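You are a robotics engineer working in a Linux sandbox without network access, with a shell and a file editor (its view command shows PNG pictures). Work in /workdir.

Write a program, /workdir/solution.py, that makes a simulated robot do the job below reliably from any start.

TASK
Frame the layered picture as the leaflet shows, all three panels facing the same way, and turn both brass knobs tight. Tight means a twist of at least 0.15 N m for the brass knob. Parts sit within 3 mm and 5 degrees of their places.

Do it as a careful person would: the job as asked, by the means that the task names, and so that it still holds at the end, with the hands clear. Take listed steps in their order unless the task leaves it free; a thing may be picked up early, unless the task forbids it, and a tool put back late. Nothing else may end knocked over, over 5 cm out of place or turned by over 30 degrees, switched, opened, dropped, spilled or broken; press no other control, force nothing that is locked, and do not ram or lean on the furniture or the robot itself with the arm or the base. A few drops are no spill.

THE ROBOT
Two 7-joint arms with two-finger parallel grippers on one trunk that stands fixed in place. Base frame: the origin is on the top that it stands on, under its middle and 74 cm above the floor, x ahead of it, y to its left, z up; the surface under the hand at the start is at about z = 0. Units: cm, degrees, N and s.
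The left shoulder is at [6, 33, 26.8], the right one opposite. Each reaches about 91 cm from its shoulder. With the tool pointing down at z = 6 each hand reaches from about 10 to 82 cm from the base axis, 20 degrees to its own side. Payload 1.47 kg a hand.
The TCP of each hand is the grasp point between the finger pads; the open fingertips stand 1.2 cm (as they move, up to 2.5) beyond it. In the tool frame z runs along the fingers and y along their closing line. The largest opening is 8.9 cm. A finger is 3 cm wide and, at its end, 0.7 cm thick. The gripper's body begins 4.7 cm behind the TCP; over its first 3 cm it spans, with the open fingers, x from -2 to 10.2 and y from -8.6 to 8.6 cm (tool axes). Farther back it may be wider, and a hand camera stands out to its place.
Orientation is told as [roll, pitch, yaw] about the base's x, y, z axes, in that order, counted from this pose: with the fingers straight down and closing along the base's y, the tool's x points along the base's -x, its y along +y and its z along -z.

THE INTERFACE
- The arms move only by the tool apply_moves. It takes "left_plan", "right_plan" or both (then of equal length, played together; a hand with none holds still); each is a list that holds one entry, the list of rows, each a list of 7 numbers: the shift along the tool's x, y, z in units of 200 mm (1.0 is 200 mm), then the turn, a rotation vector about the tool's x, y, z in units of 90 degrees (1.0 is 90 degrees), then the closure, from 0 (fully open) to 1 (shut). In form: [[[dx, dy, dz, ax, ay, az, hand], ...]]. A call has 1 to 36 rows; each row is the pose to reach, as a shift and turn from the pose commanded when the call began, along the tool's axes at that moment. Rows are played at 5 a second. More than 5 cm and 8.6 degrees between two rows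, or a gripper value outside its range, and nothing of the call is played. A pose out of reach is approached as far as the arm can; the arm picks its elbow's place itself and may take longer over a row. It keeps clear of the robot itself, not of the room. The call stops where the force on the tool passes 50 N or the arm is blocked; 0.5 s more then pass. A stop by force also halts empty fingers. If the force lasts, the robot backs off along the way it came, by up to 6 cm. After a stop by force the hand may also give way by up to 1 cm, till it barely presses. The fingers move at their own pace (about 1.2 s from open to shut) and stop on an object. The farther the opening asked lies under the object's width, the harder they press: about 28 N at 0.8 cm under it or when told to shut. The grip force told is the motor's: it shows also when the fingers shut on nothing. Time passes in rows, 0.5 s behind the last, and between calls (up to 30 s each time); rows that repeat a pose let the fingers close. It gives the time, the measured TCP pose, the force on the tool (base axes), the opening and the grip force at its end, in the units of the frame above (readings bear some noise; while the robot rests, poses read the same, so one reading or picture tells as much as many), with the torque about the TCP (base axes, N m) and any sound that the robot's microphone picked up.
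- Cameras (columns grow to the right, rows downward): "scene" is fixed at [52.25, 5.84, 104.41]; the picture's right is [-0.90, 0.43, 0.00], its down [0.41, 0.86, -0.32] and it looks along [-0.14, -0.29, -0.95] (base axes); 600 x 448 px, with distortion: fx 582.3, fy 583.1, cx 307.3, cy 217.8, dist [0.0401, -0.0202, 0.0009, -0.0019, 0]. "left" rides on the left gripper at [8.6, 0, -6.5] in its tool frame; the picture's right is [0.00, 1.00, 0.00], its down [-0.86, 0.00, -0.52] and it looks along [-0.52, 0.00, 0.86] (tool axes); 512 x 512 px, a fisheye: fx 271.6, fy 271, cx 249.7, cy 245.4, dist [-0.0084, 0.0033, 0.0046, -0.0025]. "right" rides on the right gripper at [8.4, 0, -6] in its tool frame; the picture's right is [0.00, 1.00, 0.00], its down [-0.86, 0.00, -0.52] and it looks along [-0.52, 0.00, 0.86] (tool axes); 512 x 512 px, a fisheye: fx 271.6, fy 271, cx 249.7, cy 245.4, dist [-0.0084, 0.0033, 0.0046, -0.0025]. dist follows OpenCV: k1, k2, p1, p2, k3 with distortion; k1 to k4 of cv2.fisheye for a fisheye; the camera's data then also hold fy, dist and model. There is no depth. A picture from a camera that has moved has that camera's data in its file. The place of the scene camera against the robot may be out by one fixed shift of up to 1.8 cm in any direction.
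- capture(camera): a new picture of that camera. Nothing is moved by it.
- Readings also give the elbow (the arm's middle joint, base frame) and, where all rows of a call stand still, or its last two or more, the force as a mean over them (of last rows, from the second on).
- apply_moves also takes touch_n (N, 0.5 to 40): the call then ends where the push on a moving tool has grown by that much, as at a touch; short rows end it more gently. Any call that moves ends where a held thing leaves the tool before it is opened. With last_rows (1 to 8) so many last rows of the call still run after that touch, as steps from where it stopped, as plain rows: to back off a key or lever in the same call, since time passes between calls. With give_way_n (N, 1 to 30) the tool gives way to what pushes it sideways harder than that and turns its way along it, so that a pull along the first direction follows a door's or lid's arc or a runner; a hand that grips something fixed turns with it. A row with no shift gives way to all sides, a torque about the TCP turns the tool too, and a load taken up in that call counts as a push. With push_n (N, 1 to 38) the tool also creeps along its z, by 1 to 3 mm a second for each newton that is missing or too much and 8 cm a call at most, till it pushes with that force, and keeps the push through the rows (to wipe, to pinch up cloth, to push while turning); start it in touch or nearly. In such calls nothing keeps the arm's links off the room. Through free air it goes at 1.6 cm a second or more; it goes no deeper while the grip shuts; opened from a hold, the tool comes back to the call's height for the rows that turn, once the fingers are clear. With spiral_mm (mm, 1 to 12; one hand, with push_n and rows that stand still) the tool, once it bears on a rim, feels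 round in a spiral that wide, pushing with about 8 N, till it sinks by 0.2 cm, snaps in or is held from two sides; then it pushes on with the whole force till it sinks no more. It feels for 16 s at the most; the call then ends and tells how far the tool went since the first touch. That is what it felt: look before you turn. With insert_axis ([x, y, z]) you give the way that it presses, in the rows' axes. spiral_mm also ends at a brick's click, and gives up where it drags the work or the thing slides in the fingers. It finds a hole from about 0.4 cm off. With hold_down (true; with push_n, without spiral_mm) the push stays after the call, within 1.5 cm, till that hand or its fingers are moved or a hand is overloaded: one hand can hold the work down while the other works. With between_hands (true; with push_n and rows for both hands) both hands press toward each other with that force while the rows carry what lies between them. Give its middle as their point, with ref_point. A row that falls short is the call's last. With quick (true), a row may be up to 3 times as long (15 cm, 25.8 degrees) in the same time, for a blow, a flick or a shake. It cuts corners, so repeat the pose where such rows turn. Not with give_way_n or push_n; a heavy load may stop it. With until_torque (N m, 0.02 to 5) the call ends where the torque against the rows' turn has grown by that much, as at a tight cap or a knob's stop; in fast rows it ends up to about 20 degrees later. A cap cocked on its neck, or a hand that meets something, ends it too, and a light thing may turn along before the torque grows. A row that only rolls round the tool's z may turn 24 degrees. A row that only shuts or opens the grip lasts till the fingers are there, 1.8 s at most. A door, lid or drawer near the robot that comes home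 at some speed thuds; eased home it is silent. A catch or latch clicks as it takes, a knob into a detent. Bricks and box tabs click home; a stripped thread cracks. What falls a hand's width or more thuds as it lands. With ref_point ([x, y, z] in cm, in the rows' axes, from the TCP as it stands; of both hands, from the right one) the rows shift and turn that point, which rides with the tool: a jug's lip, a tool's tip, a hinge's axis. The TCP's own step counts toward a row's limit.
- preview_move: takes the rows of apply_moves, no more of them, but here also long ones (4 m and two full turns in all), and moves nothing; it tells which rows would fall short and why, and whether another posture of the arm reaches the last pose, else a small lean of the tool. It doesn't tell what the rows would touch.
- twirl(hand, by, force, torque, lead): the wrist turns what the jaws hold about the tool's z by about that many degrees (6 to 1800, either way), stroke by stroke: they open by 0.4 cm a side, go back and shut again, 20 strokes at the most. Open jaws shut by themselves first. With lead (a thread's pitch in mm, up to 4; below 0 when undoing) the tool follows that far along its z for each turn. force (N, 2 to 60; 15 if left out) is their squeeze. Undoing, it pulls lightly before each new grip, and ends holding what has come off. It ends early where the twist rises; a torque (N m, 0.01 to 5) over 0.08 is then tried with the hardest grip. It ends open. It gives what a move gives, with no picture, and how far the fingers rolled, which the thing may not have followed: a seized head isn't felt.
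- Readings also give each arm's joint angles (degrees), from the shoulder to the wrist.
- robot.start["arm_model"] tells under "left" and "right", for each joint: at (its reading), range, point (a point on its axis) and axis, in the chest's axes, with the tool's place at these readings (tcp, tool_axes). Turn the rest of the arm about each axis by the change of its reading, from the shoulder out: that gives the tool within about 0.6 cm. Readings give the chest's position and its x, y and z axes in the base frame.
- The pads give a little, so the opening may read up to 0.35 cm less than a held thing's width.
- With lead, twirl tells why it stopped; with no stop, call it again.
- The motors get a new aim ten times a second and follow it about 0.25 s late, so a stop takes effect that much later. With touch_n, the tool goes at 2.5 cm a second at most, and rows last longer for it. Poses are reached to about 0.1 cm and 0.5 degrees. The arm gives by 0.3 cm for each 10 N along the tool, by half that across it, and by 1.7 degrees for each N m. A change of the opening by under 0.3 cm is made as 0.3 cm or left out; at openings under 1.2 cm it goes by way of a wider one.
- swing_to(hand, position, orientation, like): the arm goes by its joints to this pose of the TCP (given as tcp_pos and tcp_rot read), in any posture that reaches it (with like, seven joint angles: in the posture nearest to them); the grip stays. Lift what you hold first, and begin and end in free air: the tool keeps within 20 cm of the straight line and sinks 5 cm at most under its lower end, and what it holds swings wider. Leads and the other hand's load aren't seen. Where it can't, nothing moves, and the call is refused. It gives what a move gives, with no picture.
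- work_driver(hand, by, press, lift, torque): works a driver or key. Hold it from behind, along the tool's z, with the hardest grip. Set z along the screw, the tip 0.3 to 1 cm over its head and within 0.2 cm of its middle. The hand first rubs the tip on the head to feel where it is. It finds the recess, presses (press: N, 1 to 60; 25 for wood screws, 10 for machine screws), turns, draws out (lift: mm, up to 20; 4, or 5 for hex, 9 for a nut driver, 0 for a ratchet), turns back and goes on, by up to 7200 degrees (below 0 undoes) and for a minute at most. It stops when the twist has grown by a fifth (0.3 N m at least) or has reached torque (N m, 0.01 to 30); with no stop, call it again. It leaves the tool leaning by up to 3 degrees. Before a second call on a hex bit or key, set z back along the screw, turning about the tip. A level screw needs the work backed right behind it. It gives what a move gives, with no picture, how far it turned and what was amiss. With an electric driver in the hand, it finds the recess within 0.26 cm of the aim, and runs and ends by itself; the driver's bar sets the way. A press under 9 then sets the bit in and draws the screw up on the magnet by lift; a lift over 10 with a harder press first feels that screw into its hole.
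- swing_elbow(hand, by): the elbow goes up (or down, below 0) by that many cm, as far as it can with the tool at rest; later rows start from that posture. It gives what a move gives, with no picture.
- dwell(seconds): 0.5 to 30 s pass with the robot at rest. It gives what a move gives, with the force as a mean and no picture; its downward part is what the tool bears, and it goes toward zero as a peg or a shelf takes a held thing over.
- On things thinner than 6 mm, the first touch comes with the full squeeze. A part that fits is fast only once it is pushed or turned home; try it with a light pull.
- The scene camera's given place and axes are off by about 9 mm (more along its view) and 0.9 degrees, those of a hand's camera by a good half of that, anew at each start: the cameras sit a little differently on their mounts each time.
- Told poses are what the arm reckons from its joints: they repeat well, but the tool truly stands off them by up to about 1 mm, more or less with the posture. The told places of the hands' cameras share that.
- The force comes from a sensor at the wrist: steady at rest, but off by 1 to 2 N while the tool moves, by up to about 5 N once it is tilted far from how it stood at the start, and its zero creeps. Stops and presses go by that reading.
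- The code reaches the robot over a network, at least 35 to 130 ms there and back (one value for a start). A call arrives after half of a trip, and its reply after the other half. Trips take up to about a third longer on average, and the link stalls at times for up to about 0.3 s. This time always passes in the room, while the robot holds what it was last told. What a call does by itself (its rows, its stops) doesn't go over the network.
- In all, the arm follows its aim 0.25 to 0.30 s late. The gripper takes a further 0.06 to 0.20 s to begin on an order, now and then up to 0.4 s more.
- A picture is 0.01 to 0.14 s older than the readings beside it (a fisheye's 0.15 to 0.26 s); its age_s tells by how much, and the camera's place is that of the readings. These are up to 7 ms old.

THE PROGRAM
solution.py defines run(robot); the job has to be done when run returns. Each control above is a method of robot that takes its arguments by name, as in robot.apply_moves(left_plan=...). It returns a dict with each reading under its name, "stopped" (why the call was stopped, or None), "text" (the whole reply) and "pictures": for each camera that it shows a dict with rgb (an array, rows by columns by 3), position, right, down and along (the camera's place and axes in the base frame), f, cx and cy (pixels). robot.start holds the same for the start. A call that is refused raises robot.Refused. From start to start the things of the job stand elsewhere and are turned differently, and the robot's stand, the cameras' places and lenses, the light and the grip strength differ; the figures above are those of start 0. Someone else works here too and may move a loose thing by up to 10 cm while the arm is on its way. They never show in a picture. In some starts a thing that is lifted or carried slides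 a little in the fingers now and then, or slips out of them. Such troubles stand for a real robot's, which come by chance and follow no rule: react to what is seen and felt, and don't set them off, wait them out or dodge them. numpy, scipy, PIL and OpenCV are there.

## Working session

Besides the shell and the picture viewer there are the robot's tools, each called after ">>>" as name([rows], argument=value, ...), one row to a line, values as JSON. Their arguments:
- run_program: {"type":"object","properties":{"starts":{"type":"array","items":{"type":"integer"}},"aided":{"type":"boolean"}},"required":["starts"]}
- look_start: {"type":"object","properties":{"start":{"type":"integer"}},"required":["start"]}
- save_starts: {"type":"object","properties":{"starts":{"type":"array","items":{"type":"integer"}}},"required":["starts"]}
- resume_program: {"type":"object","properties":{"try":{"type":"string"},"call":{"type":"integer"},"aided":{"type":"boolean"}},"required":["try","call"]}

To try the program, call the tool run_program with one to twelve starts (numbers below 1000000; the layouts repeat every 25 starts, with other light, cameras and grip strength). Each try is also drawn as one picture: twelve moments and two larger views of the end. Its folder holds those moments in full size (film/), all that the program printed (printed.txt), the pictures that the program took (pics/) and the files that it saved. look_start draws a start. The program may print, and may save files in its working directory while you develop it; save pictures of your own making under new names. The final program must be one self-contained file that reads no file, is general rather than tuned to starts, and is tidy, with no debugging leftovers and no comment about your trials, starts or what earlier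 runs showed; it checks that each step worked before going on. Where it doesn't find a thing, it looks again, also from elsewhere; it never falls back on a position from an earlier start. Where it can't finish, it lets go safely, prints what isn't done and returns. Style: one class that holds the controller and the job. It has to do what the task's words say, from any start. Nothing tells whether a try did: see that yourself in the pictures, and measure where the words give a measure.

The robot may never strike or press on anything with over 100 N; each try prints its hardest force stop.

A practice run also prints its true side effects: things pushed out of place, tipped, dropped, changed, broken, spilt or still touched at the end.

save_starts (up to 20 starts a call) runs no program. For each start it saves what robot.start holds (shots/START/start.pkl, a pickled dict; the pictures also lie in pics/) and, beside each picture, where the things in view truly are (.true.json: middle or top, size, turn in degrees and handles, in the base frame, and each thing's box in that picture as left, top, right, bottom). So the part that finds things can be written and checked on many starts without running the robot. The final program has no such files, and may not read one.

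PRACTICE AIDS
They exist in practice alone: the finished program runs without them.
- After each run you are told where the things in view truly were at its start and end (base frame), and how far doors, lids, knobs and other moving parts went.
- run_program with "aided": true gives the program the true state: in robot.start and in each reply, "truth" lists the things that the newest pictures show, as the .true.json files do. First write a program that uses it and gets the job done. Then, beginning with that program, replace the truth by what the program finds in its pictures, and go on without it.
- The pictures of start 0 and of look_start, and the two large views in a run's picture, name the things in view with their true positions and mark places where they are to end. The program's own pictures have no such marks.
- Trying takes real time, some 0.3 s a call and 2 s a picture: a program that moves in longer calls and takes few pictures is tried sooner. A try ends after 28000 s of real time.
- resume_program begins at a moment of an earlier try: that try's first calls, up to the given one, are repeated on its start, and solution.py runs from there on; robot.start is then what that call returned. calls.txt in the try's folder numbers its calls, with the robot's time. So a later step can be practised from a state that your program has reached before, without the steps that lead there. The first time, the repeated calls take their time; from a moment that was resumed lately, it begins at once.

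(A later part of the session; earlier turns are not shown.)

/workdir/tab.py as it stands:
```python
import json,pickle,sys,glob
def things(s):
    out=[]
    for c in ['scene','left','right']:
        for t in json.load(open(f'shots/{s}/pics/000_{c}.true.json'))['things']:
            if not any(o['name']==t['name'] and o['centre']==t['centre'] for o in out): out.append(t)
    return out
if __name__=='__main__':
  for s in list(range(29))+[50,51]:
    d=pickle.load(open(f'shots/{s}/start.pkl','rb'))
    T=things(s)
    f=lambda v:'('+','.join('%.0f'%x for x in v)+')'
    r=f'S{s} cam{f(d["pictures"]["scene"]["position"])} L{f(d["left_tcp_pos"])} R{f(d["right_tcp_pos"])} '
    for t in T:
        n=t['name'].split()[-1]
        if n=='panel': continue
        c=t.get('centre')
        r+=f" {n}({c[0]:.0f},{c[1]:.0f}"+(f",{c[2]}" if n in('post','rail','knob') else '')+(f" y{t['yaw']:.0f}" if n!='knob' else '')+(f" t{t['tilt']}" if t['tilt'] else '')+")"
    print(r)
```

```bash
cd /workdir && cat dev/debug.py dev/ed.py dev/off.py dev/e2.py lg.sh tp.py show.py t.py; ls runs | tail -30
```

```text
# ======================= DEV ONLY =======================
import pickle, time, traceback, os
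np.set_printoptions(precision=2, suppress=True, linewidth=200)
RESUME = None
LOG = []
def log(*a):
    with open('log.txt', 'a') as f: print(*a, file=f)
import builtins
def print(*a, file=None):
    builtins.print(*a, file=file)
    if file is None: log('!!', *a)
class Spy:
    def __init__(s, robot): s.r = robot; s.start = robot.start; s.Refused = robot.Refused; s.n = RESUME[1] if RESUME else 0; s.truth = {}; s.pics = 0
    def __getattr__(s, name):
        def call(**k):
            s.n += 1
            try: r = getattr(s.r, name)(**k)
            except s.r.Refused as e:
                s.n -= 1; log(f'   #{s.n} {name} REFUSED {str(e)[:300]}', np.round(k.get('like', [])), np.round(k.get('position', []))); raise
            if 'truth' in r: s.truth = r['truth']
            h = k.get('hand') or next((x[:-5] for x in k if x.endswith('_plan')), None)
            if name == 'capture': s.pics += 1
            if h and name != 'preview_move':
                o = {a: b for a, b in k.items() if not a.endswith('_plan') and a not in ('hand', 'position', 'orientation', 'like')}
                dev = np.abs(np.array(r[h + '_joint angles']) - k['like']).max() if 'like' in k else 0
                log(f"   #{s.n} t{r['time_s']:.0f} {name[:5]} {h[0]} {o or ''} p{np.array(r[h + '_tcp_pos'])} F{np.round(r[h + '_wrist_force'], 1)} w{r[h + '_grip_width']}",
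                    f"UNLIKE {np.round(k['like'])} {np.round(r[h + '_joint angles'])}" if dev > 12 else '', 'STOP ' + r['stopped'].replace('the force on the tool changed by as much as was asked','touch').split('; the commanded')[0][:200] if r['stopped'] else '',
                    *[f'{a}={b}' for a, b in r.items() if a not in s.start and a not in ('stopped', 'text', 'truth') and 'mean force' not in a and 'joints allow' not in a and not a.startswith('stopped')])
                if name == 'twirl' or 'spiral_mm' in k: log('      ', [l for l in r['text'].split('\n') if not l.startswith(('left_', 'right_', 'chest', 'time'))], r[h + '_wrist_torque'])
            return r
        return call
class Dev(PictureFramer):
    def err(s, t):
        c = [u for u in s.robot.truth if t.kind in u['name'].split()[-1:] + u['name'].split()[:1]]
        if not c: return ''
        u = min(c, key=lambda u: np.linalg.norm(middle_of(t) - u['centre']))
        return f"err{middle_of(t) - u['centre']} tilt {angle_between(t.pose[:3, 2], Z):.1f}/{u['tilt']}"
    def note(s, r):
        ok = super().note(r)
        for t in s.things:
            if t.hand and s.robot.truth and 'pictures' not in r or t.hand and s.robot.truth and not r['pictures']: log('         held', s.err(t))
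        return ok
    def state(s): return {k: v for k, v in s.__dict__.items() if k != 'robot'}
    def snap(s, hand):
        v = super().snap(hand); os.makedirs('st', exist_ok=True)
        pickle.dump((s.state(), v), open(f'st/v{s.robot.n}.pkl', 'wb')); return v
    def refresh(s, t, view):
        b = t.pose; ok = super().refresh(t, view); a = t.pose
        f = s.fit(t, [view], (2,), (1e-4,) * 6)
        log(f'  #{s.robot.n} refresh {t.kind} {ok} m{f.match:.2f} seen{f.seen:.0f}', step_between(b, a), s.err(t)); return ok
    def best_fit(s, *a, **k):
        s.last_fit = super().best_fit(*a, **k); return s.last_fit
    def examine(s, t):
        ok = super().examine(t); f = s.last_fit
        log(f' #{s.robot.n} examine {t.kind} {ok} m{f.match:.2f} lead{f.lead:.1f}', middle_of(t), s.err(t)); return ok
    def pick(s, t, w):
        log(f' #{s.robot.n} pick {t.kind} {w.hand} cost{w.cost:.1f} lean{angle_between((spot_pose(w.spot, w.pose) @ w.grasp.pose)[:3, 2], -Z):.0f}', w.joints.round(), 'grasp', w.grasp.pose[:3, 3], w.grasp.pose[:3, 2]); return super().pick(t, w)
    def put(s, t, w):
        pickle.dump((s.state(), t, w), open(f'st/p{s.robot.n}.pkl', 'wb'))
        log(f' #{s.robot.n} put {t.kind} final={w.spot.final} cost{w.cost:.1f} lean{angle_between((spot_pose(w.spot, w.pose) @ w.grasp.pose)[:3, 2], -Z):.0f}', w.joints.round()); return super().put(t, w)
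    def find_again(s, t, views):
        ok = super().find_again(t, views); log(f' #{s.robot.n} find_again {t.kind} {len(views)} {ok}', middle_of(t), s.err(t)); return ok
    def calibrate(s, h):
        if h not in s.calibrated: super().calibrate(h); log(' calibrated', h, s.mount[h][:3, 3], s.err(s.all_of('plinth')[0]))
    def install(s, kind):
        os.makedirs('st', exist_ok=True); pickle.dump(s.state(), open(f'st/s{s.robot.n}.pkl', 'wb'))
        log(f"#{s.robot.n} INSTALL {kind} t{s.reading['time_s']:.0f}"); return super().install(kind)
def run(robot):
    F = Dev(Spy(robot)); t0 = time.time(); os.makedirs('st', exist_ok=True)
    try:
        if RESUME:
            d = f'/workdir/runs/{RESUME[0]}/st/'
            if os.path.exists(d + f's{RESUME[1]}.pkl'): F.__dict__.update(pickle.load(open(d + f's{RESUME[1]}.pkl', 'rb')))
            if RESUME[0].startswith('009') and F.things:
                for p in F.all_of(*PANELS): p.base, = F.all_of('rack')
                for p in F.things: p.misses = 0
            if F.things and 'experiment' in globals(): return experiment(F)
            if not F.things:
                st, t, w = pickle.load(open(d + f'p{RESUME[1]}.pkl', 'rb')); F.__dict__.update(st)
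                if 'experiment' in globals(): return experiment(F, t, w)
                F.put(t, w)
        F.run()
    except Exception: log(traceback.format_exc()); print(traceback.format_exc().splitlines()[-1])
    print('done', sum(t.done for t in F.things), 'calls', F.robot.n, 'pics', F.robot.pics, 'real', round(time.time() - t0), 'cpu', round(time.process_time()))
def sub(f,*pairs):
    s=open(f).read()
    for a,b in zip(pairs[::2],pairs[1::2]):
        assert s.count(a)==1,(s.count(a),a)
        s=s.replace(a,b)
    open(f,'w').write(s)
def block(f,a,b,new):
    s=open(f).read();i=s.index(a);j=s.index(b,i+1) if b else len(s);open(f,'w').write(s[:i]+new+s[j:])
B,M,V,J,K,D='src/1_base.py','src/2_motion.py','src/3_vision.py','src/4_job.py','src/5_skills.py','dev/debug.py'
import sys,glob,pickle,time,os
sys.path.insert(0,'/workdir')
import numpy as np,cv2
from mont import mont
np.set_printoptions(precision=2,suppress=True,linewidth=170)
open('/tmp/sol.py','w').write(''.join(open(f).read() for f in sorted(glob.glob('/workdir/src/[1-9]*.py'))))
exec(compile(open('/tmp/sol.py').read(),'/tmp/sol.py','exec'))
class Dummy:
    start={}
def overlay(F,view,things=None,scale=2,size=None,gamma=.7):
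    cam=F.camera(view);things=things or F.things
    c=np.array([256,200.]) if size is None else project(view.lens,cam,middle_of(things[0])[None])[0].clip(60,450)
    size=size or (int(512*scale),int(400*scale))
    M=np.array([[scale,0,size[0]/2-scale*c[0]],[0,scale,size[1]/2-scale*c[1]]],float)
    im=cv2.warpAffine((255*(view.lens['rgb'][:,:,::-1]/255.)**gamma).astype(np.uint8),M,size,flags=cv2.INTER_CUBIC)
    for t in things:
        e=F.find_edges(t,view,cam,2,grown(np.vstack([boxes()]+[solid_of(u) for u in F.things if u is not t]),-.08))
        if e is None: continue
        for p,o,s in zip(project(view.lens,cam,e.points)@M[:,:2].T+M[:,2],e.offset,e.strength):
            cv2.circle(im,tuple(np.round(p).astype(int)),1,(0,255,0) if abs(o)<1 and s>.4 else (0,0,255),-1)
    return im
def survey(d):
    F=PictureFramer(Dummy);V=[]
    for r in pickle.load(open(d+'/log.pkl','rb')):
        (h,c),=r['pictures'].items();F.reading=r['reading']
        V.append(F.make_view(h,c))
    return F,V
def load(run,n):
    st,v=pickle.load(open(glob.glob(f'/workdir/runs/{run}*/st/v{n}.pkl')[0],'rb'));F=PictureFramer(Dummy);F.__dict__.update(st);return F,v
def views(run): return sorted(int(os.path.basename(f)[1:-4]) for f in glob.glob(f'/workdir/runs/{run}*/st/v*.pkl'))
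def screw_on(s, knob, hand, tool):
    second=any(t.done for t in s.all_of('knob'))
    def tr():
        u=min((u for u in s.robot.truth if 'knob' in u['name']),key=lambda u:np.linalg.norm(s.tool(hand)[:3,3]-u['centre']));log('   knob',{k:v for k,v in u.items() if k not in('box','size','name')},'dz',(s.tool(hand)-tool)[:3,3],'T',s.reading[hand+'_wrist_torque'])
    off=shift(.3*second)
    s.glide(hand, off@shift(z=1.5) @ tool)
    s.glide(hand, off@shift(z=-0.3) @ tool, pace=0.12, touch_n=3);tr()
    s.play(hand,[s.tool(hand)]*5,push_n=6,spiral_mm=4);tr()
    knob.hand = None
    for by in (360,720,1800,1800):
        s.note(s.robot.twirl(hand=hand, by=by, force=20, torque=0.25, lead=1.0));tr()
    s.closure[hand] = -1
    s.grip(hand, 5);tr()
    knob.pose=tool@knob.hold;knob.base=s.all_of('plinth')[0]
    s.move(hand, shift(z=6) @ s.tool(hand))
Dev.screw_on=screw_on
def frun(s):
    s.survey()
    for k in ('post','post','rail','knob','knob'): s.install(k)
Dev.run=frun
#!/bin/bash
# lg.sh run [all|mid]: short log
for d in /workdir/runs/$1*; do echo "== $(basename $d)"; if [ "$2" = all ]; then cat $d/log.txt; elif [ "$2" = mid ]; then grep -vE "swing . +p|apply . +p|^ +held|^ +\[" $d/log.txt; else grep -vE " swing | apply |REFUSED|^ +held|^ +\[| twirl " $d/log.txt; fi | grep -v '^  File\|^     *[~^]' | sed -E 's/ +/ /g; s/\[ /[/g; s/ \]/]/g; s/stopped in row/row/; s/ \((right|left) hand\)//; s/-?0\.( |\])/0\1/g; s/([ [-])0\./\1./g; s/ True//; s/refresh/ref/' | cut -c1-230; done
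exec(open('dev/off.py').read())
from tab import things
def world(n,flip=0):
    fam='A' if n in (0,1,6,7,13,18,20,21,23) else 'B'
    F=pickle.load(open(f'/tmp/F{n}.pkl' if os.path.exists(f'/tmp/F{n}.pkl') else '/tmp/F1.pkl' if fam=='A' else '/tmp/F4.pkl','rb'));F.calibrated={'right'};F.parked={'left'}
    if os.path.exists(f'/tmp/F{n}.pkl'): return F
    old=F.things;F.things=[]
    for u in things(n):
        k=u['name'].split()[-1];k=u['name'].split()[0] if k=='panel' else k
        R=turn('z',u['yaw'])
        if k=='post' and u['tilt']>45: R=R@turn('y',90 if flip else -90)
        if k=='knob': R=R@turn('y',u['tilt'])
        t=new_thing(k,R);t.pose=shift(*(np.array(u['centre'])-middle_of(t)))@R;F.things.append(t)
    F.things+=[t for t in old if not F.all_of(t.kind)]
    return F
def show(w):
    T=spot_pose(w.spot,w.pose)@w.grasp.pose
    return f'{w.cost:.1f}/{angle_between(T[:3,2],-Z):.0f}d'
for n in map(int,sys.argv[1:]):
    F=world(n);s=f'{n}:';t0=time.time()
    for t in sorted(F.all_of('post'),key=lambda t:t.pose[2,2])+[F.all_of(k)[0] for k in PANELS+('rail',)]+F.all_of('knob'):
        s+=f' {t.kind[:2]}'
        for _ in range(3):
            p=F.plan(t,F.source(t),F.goals(t.kind),F.rests(t),2 if t.kind=='knob' and t.pose[2,2]<-.3 else 1)
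            if p is None: s+=' NONE';g=F.goals(t.kind)[0];t.pose=spot_pose(g,g.poses[0]);break
            s+=f"[{p.pick.hand[0]} {show(p.pick)} {show(p.put)}"+(f' drop{p.put.pose[2,3]-p.put.spot.poses[0][2,3]:.1f}' if p.put.pose[2,3]>p.put.spot.poses[0][2,3]+.01 else '')+']'
            t.pose=spot_pose(p.put.spot,p.put.spot.poses[0])
            if p.put.spot.final: break
        t.done=True
    print(s,f'{time.time()-t0:.0f}s',flush=True)
exec(open('dev/off.py').read())
# show.py run kind scale n...
run,kind,scale=sys.argv[1:4];out=[];ns=[int(a) for a in sys.argv[4:]] or views(run)
for n in ns:
    F,v=load(run,n);th=F.all_of(*kind.split(','))
    th.sort(key=lambda t:np.linalg.norm(middle_of(t)-v.tool[:3,3]))
    out.append(overlay(F,v,th or None,float(scale),(460,400) if th else None))
mont(out,'v/a.png',3 if th or float(scale)<1.1 else 2,1,[str(n) for n in ns])
exec(open('dev/off.py').read())
from tab import things
for d in sorted(glob.glob('runs/008*'))[:int(sys.argv[1])]:
    F,V=survey(d);th=things(int(d[-3:])%25);s=d[-3:];t00=time.time()
    F.map_table(V);F.calibrated={'right'}
    for t in F.things:
        e,u=min(((np.linalg.norm(middle_of(t)-u['centre']),u) for u in th if t.kind in u['name'].split()[-1:]+u['name'].split()[:1]),default=(-1,None),key=lambda a:a[0])
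        m=F.fit(t,F.nearest_views(V,middle_of(t),5),(2,1.5)).match
        s+=f' {t.kind[:2]} {e:.1f}/{m*100:.0f}'
        if t.kind in PANELS and u and t.pose[:3,0]@turn('z',u['yaw'])[:3,0]<0: s+='FLIP'
    print(s,len(F.things),f'{time.time()-t00:.0f}s',F.wall[0,:2].round(),round(np.linalg.norm(F.wall[0,:2])-25))
    pickle.dump(F,open(f'/tmp/F{int(d[-3:])%25}.pkl','wb'))
007_start13
008_start101
008_start102
008_start104
008_start106
008_start109
008_start113
008_start114
008_start116
008_start118
008_start120
008_start123
008_start124
009_start0
009_start10
009_start16
009_start7
010_start16
011_start16
012_start7
013_start7
014_start7
015_start7
016_start7
017_start0
017_start10
017_start2
017_start3
018_start3
019_start3
```

```bash
cd /workdir && cat dev/e3.py; ./lg.sh 018 all | head -60; ./lg.sh 019 all | head -70
```

```text
def run(robot):
    np.set_printoptions(precision=2,suppress=True,linewidth=200)
    F=PictureFramer(robot);h='right'
    F.move(h,shift(z=42-F.tool(h)[2,3])@F.tool(h))
    tool=F.ready_pose(h,30,0,36,0)
    q=F.postures(h,[tool[None]],F.hand_solid(h),TRUNK,0)[1][0];F.swing(h,q);cmd=link_poses(h,q)[3]
    print('swing',(F.tool(h)-cmd)[:3,3])
    def go(name,d,n=3,still=0,**k):
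        nonlocal cmd
        rows=[(step_between(cmd,shift(*(np.array(d)*min(i+1,n)/n))@cmd)/(20,20,20,90,90,90)).tolist()+[0.0] for i in range(n+still)]
        F.note(robot.apply_moves(right_plan=[rows],**k));cmd=shift(*d)@cmd
        if 0: print(name,d,(100*(F.tool(h)-cmd)[:3,3]).round().astype(int),step_between(cmd,F.tool(h))[3:].round(1))
    go('down',(0,0,-24),8)
    def pic():
        F.note(robot.dwell(seconds=.5));return cv2.cvtColor(robot.capture(camera=h)['pictures'][h]['rgb'],cv2.COLOR_RGB2GRAY).astype(np.float32)
    import pickle;out=[(cmd,F.tool(h),pic())]
    for d in [(.03,0,0)]*7+[(-.03,0,0)]*5+[(0,.03,0)]*6:
        go('p',d);im=pic();out.append((cmd,F.tool(h),im))
    pickle.dump(out,open('o.pkl','wb'))
== 018_start3
== 019_start3cat: /workdir/runs/018_start3/log.txt: No such file or directory
cat: /workdir/runs/019_start3/log.txt: No such file or directory
```

```bash
cd /workdir && ./lg.sh 017_start0 mid | head -120; python3 tab.py | cut -c1-260
```

```text
== 017_start0
#29 INSTALL post t34
 calibrated right [8.94 .11 -7.85] err[-.07 0 0] tilt .0/0
 #48 examine post m0.69 lead15.6 [15.47 3.55 9.44] err[-.03 -.05 .04] tilt .2/0
 #48 pick post right cost0.2 lean15 [83. -8. -1. 129. -12. 70 -42.] grasp [-.01 0 11.3] [.26 0 -.97]
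 #53 ref post m0.81 seen55 [-.02 -.01 0 0 0 .04] err[-.06 -.04 .03] tilt .2/0
 #55 t83 apply r {'touch_n': 5} p[15.35 3.67 13.86] F[-.2 -.2 .1] w6.01 
 #57 t86 apply r {'touch_n': 12} p[15.36 3.74 16.12] F[-.2 -.3 -1.1] w4.6 
 #58 put post final=True cost0.2 lean15 [50 6. -11. 112. -3. 76. -16.]
 #61 ref post m0.77 seen49 [.07 .02 -.01 .01 -.3 -.01] err[.02 -.04 .09] tilt .6/0
 #61 ref plinth m0.88 seen50 [0 .02 0 0 0 .02] err[-.09 .01 -.01] tilt .0/0
 #64 ref post m0.83 seen49 [.01 -.01 0 -.08 -.07 .01] err[.06 -.02 .02] tilt .4/1
 #64 ref plinth m0.83 seen47 [0 -.03 0 0 0 -.02] err[-.06 -.01 -.01] tilt .0/0
 #67 t100 apply r {'touch_n': 3} p[40.66 -6.67 14.96] F[-.1 -.2 -.5] w4.6 
 #68 t101 apply r {'touch_n': 5} p[40.68 -6.64 14.49] F[-.5 -.4 -1.3] w4.6 
 #69 t103 apply r {'touch_n': 4} p[40.71 -6.67 14.12] F[0 -.2 .4] w4.6 STOP row 7: touch
 #78 examine post m0.76 lead18.3 [40.59 -6.78 9.6] err[-.01 .02 0] tilt .2/0
#78 INSTALL post t113
 #84 examine post m0.82 lead12.4 [11.95 -13.91 8.3] err[-.05 -.01 0] tilt .4/0
 #84 pick post left cost0.1 lean0 [91. 3. -8. 120 1. 57. -143.] grasp [.2 0 11.33] [0 0 -1.]
 calibrated left [8.31 -.09 -6.99] err[-.07 -.01 -.01] tilt .0/0
 #105 ref post m0.77 seen48 [.07 .04 0 .01 0 -.03] err[.03 -.02 .01] tilt .4/0
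 #107 t160 apply l {'touch_n': 5} p[12.05 -13.89 12.81] F[.2 -.3 0] w6.01 
 #109 t163 apply l {'touch_n': 12} p[12.04 -13.89 15.01] F[-.2 -.2 -1.3] w4.6 
 #110 put post final=True cost0.1 lean0 [64. 28. 4. 84. -2. 68. -56.]
 #116 ref post m0.89 seen47 [-.03 .06 .05 .4 .07 .03] err[.07 .04 .02] tilt .7/1
 #116 ref plinth m0.83 seen59 [.01 -.01 0 0 0 -.04] err[-.05 -.02 -.01] tilt .0/0
 #119 ref post m0.90 seen47 [-.01 0 .01 .01 -.04 .06] err[-.02 .05 .02] tilt .1/0
 #119 ref plinth m0.83 seen51 [.03 0 0 0 0 -.01] err[-.04 .01 -.01] tilt .0/0
 #122 t181 apply l {'touch_n': 3} p[30.02 -22.52 14.84] F[.5 .1 -.8] w4.6 
 #123 t182 apply l {'touch_n': 5} p[30.03 -22.58 14.54] F[0 .5 -.6] w4.6 
 #124 t184 apply l {'touch_n': 4} p[30.06 -22.57 14.11] F[-.4 .3 .1] w4.6 STOP row 7: touch
 #133 examine post m0.78 lead11.3 [30.01 -22.61 9.68] err[-.09 -.01 .08] tilt .0/0
#133 INSTALL rail t194
 #139 examine rail m0.95 lead0.0 [26.93 7.29 1.64] err[-.07 -.01 .04] tilt .4/0
 #139 pick rail left cost2.4 lean0 [46. -28. 5. 166. 4. 42. -8.] grasp [6. 0 1.83] [0 0 -1.]
 #142 ref rail m0.93 seen68 [.03 -.01 .01 0 0 -.06] err[-.07 .02 .04] tilt .4/0
 #144 t209 apply l {'touch_n': 5} p[23.46 12.24 3.52] F[-.1 -.1 -.6] w6.04 
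 #146 t212 apply l {'touch_n': 12} p[23.5 12.27 4.26] F[-.2 -.4 -1.2] w4.6 
 #147 put rail final=True cost1.7 lean0 [63. 22. 1. 84. 0 74. 120]
 #151 ref rail m0.78 seen52 [.04 .02 0 -.03 .04 .09] err[-.02 -.02 .03] tilt .2/0
 #151 ref plinth m0.00 seen0 [0 0 0 0 0 0] err[-.1 .01 -.01] tilt .0/0
 #154 ref rail m0.83 seen52 [.02 0 0 -.03 .03 -.01] err[0 -.01 .03] tilt .3/1
 #154 ref plinth m0.00 seen0 [0 0 0 0 0 0] err[-.1 .01 -.01] tilt .0/0
 #157 t227 apply l {'touch_n': 3} p[31.95 -19.67 20.05] F[.1 -.1 -1.4] w4.6 
 #158 t229 apply l {'touch_n': 5} p[31.99 -19.6 18.4] F[.2 0 -1.6] w4.6 
 #159 t231 apply l {'touch_n': 4} p[32.01 -19.68 18.04] F[-.3 -.1 .3] w4.6 STOP row 6: touch
 #167 examine rail m0.74 lead0.0 [35.39 -14.73 16.17] err[-.01 -.03 .07] tilt .3/0
#167 INSTALL knob t239
 #175 examine knob m0.73 lead0.0 [14.05 11.67 2.04] err[.05 -.03 .04] tilt .0/0
 #175 pick knob right cost0.0 lean0 [78. 7. 1. 130 0 42. 48.] grasp [0 0 1.65] [0 0 -1.]
 #183 ref knob m0.61 seen14 [.01 -.02 0 0 0 0] err[.07 -.04 .04] tilt .0/0
 #185 t268 apply r {'touch_n': 5} p[14.06 11.65 3.69] F[-.2 .1 .3] w3.94 
 #187 t270 apply r {'touch_n': 12} p[14.04 11.62 4.41] F[0 -.1 -.7] w2.61 
 #188 put knob final=True cost0.9 lean0 [49. -7. -12. 121. -2. 67. -48.]
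 #191 ref knob m0.72 seen11 [-.03 .03 0 0 0 0] err[.05 .07 .02] tilt .4/0
 #191 ref plinth m0.69 seen95 [0 .04 0 0 .01 .19] err[-.11 .03 -.01] tilt .0/0
 #194 ref knob m0.66 seen11 [0 .01 0 0 0 0] err[0 -.02 0] tilt .1/0
 #194 ref plinth m0.69 seen97 [-.05 -.04 0 0 0 -.06] err[-.1 -.03 -.01] tilt .0/0
 #197 t283 apply r {'touch_n': 3} p[40.67 -6.71 20.41] F[0 .1 .8] w2.61 STOP row 10: touch
 knob {'centre': [40.7, -6.7, 18.7], 'yaw': 67.0, 'tilt': 0, 'foot_top_z': [17.5, 20.0]} dz [.03 0 .7] T [.01, .0, .0]
 #198 t300 apply r {'push_n': 6, 'spiral_mm': 4} p[40.75 -6.64 20.19] F[-.7 -.2 4.5] w2.61 the right tool went since the first touch=[.05, .04, -.2]
 knob {'centre': [40.8, -6.6, 18.7], 'yaw': 67.0, 'tilt': 0, 'foot_top_z': [17.5, 20.0]} dz [.11 .07 .48] T [.02, .1, .0]
 #199 t320 twirl r {'by': 360, 'force': 20, 'torque': .25, 'lead': 1.0} p[40.76 -6.66 20.11] F[-.5 -.1 .1] w3.94 fingers rolled=360.0 strokes=3
 knob {'centre': [40.7, -6.7, 18.6], 'yaw': 67.0, 'tilt': 0, 'foot_top_z': [17.4, 19.8]} dz [.12 .05 .4] T [-.01, -.06, .0]
 #200 t372 twirl r {'by': 720, 'force': 20, 'torque': .25, 'lead': 1.0} p[40.66 -6.53 19.95] F[-.3 .1 .2] w3.94 fingers rolled=720.0 strokes=5
 knob {'centre': [40.8, -6.7, 18.4], 'yaw': 67.0, 'tilt': 0, 'foot_top_z': [17.2, 19.6]} dz [.02 .18 .24] T [-.03, -.02, .0]
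 #201 t434 twirl r {'by': 1800, 'force': 20, 'torque': .25, 'lead': 1.0} p[40.73 -6.55 19.79] F[-.2 .1 .4] w3.94 fingers rolled=920.0 strokes=6
 knob {'centre': [40.8, -6.7, 18.2], 'yaw': -131.0, 'tilt': 0, 'foot_top_z': [16.9, 19.4]} dz [.09 .16 .08] T [-.03, -.02, -.01]
 #202 t468 twirl r {'by': 1800, 'force': 20, 'torque': .25, 'lead': 1.0} p[40.74 -6.59 19.74] F[-.1 .1 .1] w3.94 STOP the twist at the wrist rose to the torque asked for fingers rolled=183.0 strokes=4
 knob {'centre': [40.7, -6.7, 18.1], 'yaw': 42.0, 'tilt': 0, 'foot_top_z': [16.9, 19.3]} dz [.1 .12 .03] T [-.02, -.01, -.01]
 knob {'centre': [40.7, -6.7, 18.1], 'yaw': 42.0, 'tilt': 0, 'foot_top_z': [16.9, 19.3]} dz [.1 .12 .02] T [-.03, -.03, .0]
 #210 examine knob m0.76 lead0.0 [40.76 -6.61 18.06] err[.06 .09 -.04] tilt .0/0
#210 INSTALL knob t478
 #216 examine knob m0.63 lead0.0 [8.78 8.46 2.04] err[-.02 -.04 .04] tilt .0/0
 #216 pick knob right cost0.1 lean0 [74. 1. 12. 138. 0 41. 53.] grasp [0 0 1.65] [0 0 -1.]
 #220 ref knob m0.60 seen14 [0 -.03 0 0 0 0] err[.01 -.06 .04] tilt .0/0
 #222 t496 apply r {'touch_n': 5} p[8.8 8.47 3.74] F[0 .2 .2] w3.94 
 #224 t498 apply r {'touch_n': 12} p[8.78 8.44 4.43] F[0 .1 -.7] w2.54 
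 #225 put knob final=True cost1.5 lean0 [-28. -58. 36. 147. 30 85. 25.]
 #230 ref knob m0.68 seen11 [-.02 0 0 0 0 0] err[.05 0 .01] tilt .3/1
 #230 ref plinth m0.64 seen133 [.08 0 -.01 .01 0 .31] err[-.05 .09 -.02] tilt .0/0
 #233 ref knob m0.59 seen11 [.01 -.01 0 0 0 0] err[.03 -.04 -.03] tilt .2/1
 #233 ref plinth m0.64 seen125 [-.03 .01 -.01 .01 -.01 -.07] err[-.08 .07 -.03] tilt .0/0
 #236 t513 apply r {'touch_n': 3} p[30.31 -22.71 20.85] F[-.2 .1 .5] w2.54 STOP row 6: touch
 knob {'centre': [30.3, -22.7, 19.1], 'yaw': 105.0, 'tilt': 0, 'foot_top_z': [17.9, 20.4]} dz [.33 -.02 1.11] T [.01, .02, -.01]
 #237 t530 apply r {'push_n': 6, 'spiral_mm': 4} p[29.94 -22.18 20.34] F[-2.4 -4.8 6.6] w2.5 the right tool went since the first touch=[-.41, .49, -.48]
 knob {'centre': [29.9, -22.2, 18.8], 'yaw': 111.0, 'tilt': 2, 'foot_top_z': [17.5, 20.1]} dz [-.04 .51 .6] T [-.28, .16, -.03]
 #238 t560 twirl r {'by': 360, 'force': 20, 'torque': .25, 'lead': 1.0} p[29.83 -22.42 20.38] F[0 .1 .3] w3.78 fingers rolled=360.0 strokes=4
 knob {'centre': [30.1, -22.6, 18.6], 'yaw': 111.0, 'tilt': 1, 'foot_top_z': [17.4, 19.9]} dz [-.15 .27 .64] T [-.03, .01, .0]
 #239 t612 twirl r {'by': 720, 'force': 20, 'torque': .25, 'lead': 1.0} p[29.84 -22.48 20.29] F[.1 .1 .2] w3.78 fingers rolled=720.0 strokes=6
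 knob {'centre': [30.0, -22.6, 18.4], 'yaw': 111.0, 'tilt': 1, 'foot_top_z': [17.2, 19.7]} dz [-.14 .21 .55] T [-.03, .02, .0]
 #240 t678 twirl r {'by': 1800, 'force': 20, 'torque': .25, 'lead': 1.0} p[29.9 -22.7 20.13] F[0 -.1 0] w3.78 fingers rolled=1050.0 strokes=7
 knob {'centre': [29.9, -22.7, 18.1], 'yaw': 141.0, 'tilt': 0, 'foot_top_z': [16.9, 19.4]} dz [-.08 -.01 .39] T [.0, .02, .01]
 #241 t703 twirl r {'by': 1800, 'force': 20, 'torque': .25, 'lead': 1.0} p[29.91 -22.73 20.12] F[.2 -.1 .1] w3.82 STOP the twist at the wrist rose to the torque asked for fingers rolled=51.0 strokes=2
 knob {'centre': [30.0, -22.7, 18.1], 'yaw': 94.0, 'tilt': 0, 'foot_top_z': [16.9, 19.3]} dz [-.07 -.04 .38] T [-.01, .04, .0]
 knob {'centre': [30.0, -22.7, 18.1], 'yaw': 94.0, 'tilt': 0, 'foot_top_z': [16.9, 19.3]} dz [-.07 -.04 .37] T [.0, .06, .0]
 #249 examine knob m0.66 lead0.0 [29.93 -22.7 18.01] err[-.07 0 -.09] tilt .0/0
!! done 5 calls 249 pics 52 real 1263 cpu 29
S0 cam(52,6,104) L(51,-1,32) R(39,-54,31)  plinth(35,-15 y-124) post(16,4,9.4 y129) post(12,-14,8.3 y135) rail(27,7,1.6 y125) knob(14,12,2.0) knob(9,8,2.0) leaflet(37,-56 y135) rack(59,-37 y115) board(24,5 y129)
S1 cam(40,9,111) L(46,-1,30) R(42,-51,34)  plinth(41,-22 y-94) post(-2,10,1.2 y140 t88) post(20,-13,1.5 y45 t90) rail(34,-2,1.6 y-128) knob(13,9,2.0) knob(21,4,2.0) leaflet(33,-61 y149) board(22,2 y132) rack(62,-39 y146)
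S2 cam(32,-68,110) L(46,-7,27) R(19,-71,30)  plinth(35,-39 y8) post(46,-58,1.5 y-28 t91) post(53,-54,9.1 y16) rail(64,-77,1.6 y158) knob(55,-64,2.0) knob(69,-72,2.0) leaflet(45,-4 y-39) rack(17,-21 y-41)
S3 cam(34,-111,66) L(39,-7,36) R(45,-49,33)  plinth(26,-36 y66) post(59,-64,1.7 y121 t87) post(57,-44,8.3 y-67) rail(42,-59,1.6 y-59) knob(49,-53,2.0) knob(44,-46,2.0) leaflet(36,-5 y-43) board(48,-55 y-59) rack(13,-17 y-35)
S4 cam(59,-174,111) L(49,-5,25) R(43,-50,29)  plinth(39,-35 y165) post(68,-69,1.8 y116 t90) post(51,-52,1.8 y-45 t87) rail(46,-71,1.5 y128 t11) knob(46,-59,2.0) knob(56,-60,2.0) leaflet(44,-7 y-44) board(56,-65 y-45) rack(17,-22 y-43)
S5 cam(52,-134,101) L(46,-2,26) R(41,-49,30)  plinth(34,-40 y-147) post(61,-73,1.8 y153 t90) post(64,-53,8.3 y-55) rail(44,-69,1.6 y-29 t8) knob(72,-67,2.0) knob(56,-63,2.0) leaflet(47,-8 y-38) board(58,-66 y-47) rack(18,-22 y-53)
S6 cam(90,-36,85) L(46,-4,23) R(36,-40,34)  plinth(39,-16 y50) post(16,5,9.1 y16) post(8,-15,1.0 y-107 t90) rail(29,6,1.6 y-38) knob(10,8,2.0) knob(34,-7,1.2 t90) leaflet(35,-53 y133) board(22,3 y137) rack(59,-40 y136)
S7 cam(95,-35,88) L(39,-5,34) R(34,-51,36)  plinth(40,-25 y10) post(17,16,1.8 y82 t90) post(9,-9,8.3 y165) rail(33,5,1.6 y122) knob(24,-2,2.0) knob(26,5,2.0) leaflet(36,-58 y135) board(23,5 y122)
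S8 cam(27,-63,106) L(39,-6,31) R(19,-71,27)  plinth(38,-39 y-6) post(65,-72,1.8 y126 t90) post(61,-51,8.3 y59) rail(55,-79,1.6 y153) knob(56,-68,2.0) knob(49,-55,2.0) leaflet(46,-8 y-35) rack(18,-22 y-53)
S9 cam(31,-63,104) L(39,-5,28) R(37,-52,31)  plinth(34,-41 y56) post(53,-72,3.2 y69 t79) post(68,-56,8.3 y179) rail(50,-75,1.6 y-21) knob(65,-70,2.0) knob(48,-58,2.0) leaflet(50,-6 y-34) rack(16,-20 y-60) board(57,-65 y-45)
S10 cam(66,-122,43) L(50,-3,25) R(37,-52,35)  plinth(34,-42 y28) post(65,-74,9.1 y4) post(61,-51,1.5 y-144 t90) rail(49,-70,1.6 y-60) knob(61,-76,2.0) knob(55,-61,2.0) leaflet(41,-8 y-48) board(55,-66 y-60) rack(21,-25 y-50)
S11 cam(34,-106,69) L(39,-6,32) R(38,-47,32)  plinth(29,-32 y82) post(43,-49,1.8 y-66 t90) post(58,-39,1.0 y105 t90) rail(45,-65,1.6 y-42) knob(60,-66,2.0) knob(64,-60,2.0) leaflet(37,-4 y-45) board(50,-59 y-42) rack(11,-16 y-54)
S12 cam(65,-117,70) L(39,-5,33) R(37,-45,34)  plinth(39,-42 y129) post(73,-65,1.8 y-135 t87) post(63,-52,8.3 y61) rail(51,-75,1.5 y114 t7) knob(68,-69,2.0) knob(57,-67,2.0) leaflet(46,-9 y-48) board(57,-65 y-45) rack(16,-22 y-46)
S13 cam(105,-56,61) L(39,-3,28) R(38,-51,29)  plinth(38,-25 y-36) post(19,6,1.8 y-178 t90) post(10,-16,1.0 y48 t90) rail(34,2,1.6 y-44) knob(23,16,2.0) knob(29,-6,1.6 t26) leaflet(32,-58 y138) board(20,4 y136) rack(60,-41 y143)
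S14 cam(40,-122,54) L(46,-2,28) R(36,-52,26)  plinth(42,-40 y147) post(66,-64,3.6 y140 t90) post(67,-51,8.3 y-116) rail(49,-72,1.6 y126) knob(58,-68,2.0) knob(52,-61,2.0) leaflet(41,-6 y-48) board(59,-67 y-38) rack(18,-22 y-52)
S15 cam(23,-117,61) L(39,-7,30) R(37,-53,34)  plinth(35,-42 y119) post(45,-61,1.8 y-64 t90) post(58,-47,8.3 y50) rail(55,-75,1.6 y-137) knob(53,-50,1.6 t25) knob(49,-57,2.0) leaflet(41,-8 y-59) rack(16,-22 y-54) board(57,-65 y-45)
S16 cam(72,-177,110) L(46,-1,35) R(38,-53,36)  plinth(36,-43 y75) post(72,-68,9.1 y8) post(65,-53,8.3 y136) rail(45,-68,1.6 y159) knob(73,-75,1.2 t90) knob(55,-63,2.0) leaflet(46,-8 y-41) board(56,-66 y-50)
S17 cam(31,-71,105) L(39,-7,33) R(19,-71,27)  plinth(38,-42 y136) post(69,-70,1.8 y109 t90) post(64,-51,8.3 y16) rail(53,-77,1.6 y-9 t5) knob(46,-63,2.0) knob(50,-57,2.0) leaflet(48,-7 y-26) rack(18,-23 y-37)
S18 cam(143,-10,84) L(39,-4,29) R(40,-46,27)  plinth(43,-22 y8) post(30,-4,1.8 y123 t90) post(13,-14,8.3 y-80) rail(30,8,1.6 y129) knob(5,8,1.2 t101) knob(24,2,2.0) leaflet(30,-56 y143) board(24,3 y129) rack(62,-41 y112)
S19 cam(70,-133,97) L(46,-7,26) R(37,-52,33)  plinth(41,-48 y31) post(69,-67,1.8 y157 t90) post(68,-44,1.0 y32 t90) rail(51,-70,1.6 y-42) knob(61,-67,2.0) knob(67,-75,1.2 t90) leaflet(49,-8 y-45) board(56,-65 y-42) rack(16,-21 y-52)
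S20 cam(95,-33,89) L(46,-2,35) R(42,-49,29)  plinth(39,-27 y110) post(16,-2,3.6 y-40 t90) post(9,-7,8.3 y-53) rail(30,7,1.6 y133) knob(5,5,1.2 t90) knob(27,-4,2.0) leaflet(30,-58 y124) rack(63,-41 y138) board(24,2 y133)
S21 cam(111,-29,78) L(46,-2,30) R(40,-44,34)  plinth(38,-24 y144) post(16,19,1.5 y-38 t91) post(15,-17,8.3 y-73) rail(27,9,1.6 y142) knob(7,15,1.2 t90) knob(25,0,2.0) leaflet(40,-57 y133) board(22,3 y142) rack(62,-42 y120)
S22 cam(70,-162,133) L(46,-7,26) R(39,-48,36)  plinth(35,-41 y-21) post(66,-71,1.8 y159 t90) post(62,-48,8.3 y-179) rail(57,-77,1.6 y-38) knob(74,-66,2.0) knob(52,-58,2.0) leaflet(40,-8 y-40) rack(17,-21 y-54) board(58,-66 y-43)
S23 cam(76,-21,101) L(46,1,33) R(40,-47,29)  plinth(43,-21 y-11) post(15,1,9.4 y138) post(28,-17,3.2 y-11 t80) rail(22,11,1.6 y174) knob(32,-0,2.0) leaflet(37,-57 y138) rack(62,-42 y109) board(23,3 y138)
S24 cam(38,-154,79) L(49,-0,34) R(19,-71,32)  plinth(36,-43 y97) post(68,-70,1.8 y157 t90) post(66,-54,8.3 y161) rail(48,-68,1.6 y-64) knob(76,-68,1.2 t161) knob(58,-62,2.0) leaflet(43,-9 y-57)
S25 cam(54,4,106) L(46,-3,23) R(38,-47,30)  plinth(35,-15 y-124) post(16,4,9.4 y129) post(12,-14,8.3 y135) rail(27,7,1.6 y125) knob(14,12,2.0) knob(9,8,2.0) leaflet(37,-56 y135) board(24,5 y129) rack(59,-37 y115)
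S26 cam(59,27,140) L(39,-7,35) R(45,-47,27)  plinth(41,-22 y-94) post(-2,10,1.2 y140 t88) post(20,-13,1.5 y45 t90) rail(34,-2,1.6 y-128) knob(13,9,2.0) knob(21,4,2.0) leaflet(33,-61 y149) rack(62,-39 y146) board(22,2 y132)
S27 cam(38,-82,107) L(39,-4,34) R(19,-71,29)  plinth(35,-39 y8) post(46,-58,1.5 y-28 t91) post(53,-54,9.1 y16) rail(64,-77,1.6 y158) knob(55,-64,2.0) knob(69,-72,2.0) leaflet(45,-4 y-39) rack(17,-21 y-41)
S28 cam(64,-107,62) L(39,-7,33) R(34,-53,36)  plinth(26,-36 y66) post(59,-64,1.7 y121 t87) post(57,-44,8.3 y-67) rail(42,-59,1.6 y-59) knob(49,-53,2.0) knob(44,-46,2.0) leaflet(36,-5 y-43) board(48,-55 y-59) rack(13,-17 y-35)
S50 cam(66,-3,105) L(46,-8,27) R(37,-38,30)  plinth(35,-15 y-124) post(16,4,9.4 y129) post(12,-14,8.3 y135) rail(27,7,1.6 y125) knob(14,12,2.0) knob(9,8,2.0) leaflet(37,-56 y135) rack(59,-37 y115) board(24,5 y129)
S51 cam(41,1,112) L(46,-6,23) R(42,-46,28)  plinth(41,-22 y-94) post(-2,10,1.2 y140 t88) post(20,-13,1.5 y45 t90) rail(34,-2,1.6 y-128) knob(13,9,2.0) knob(21,4,2.0) leaflet(33,-61 y149) board(22,2 y132) rack(62,-39 y146)
```

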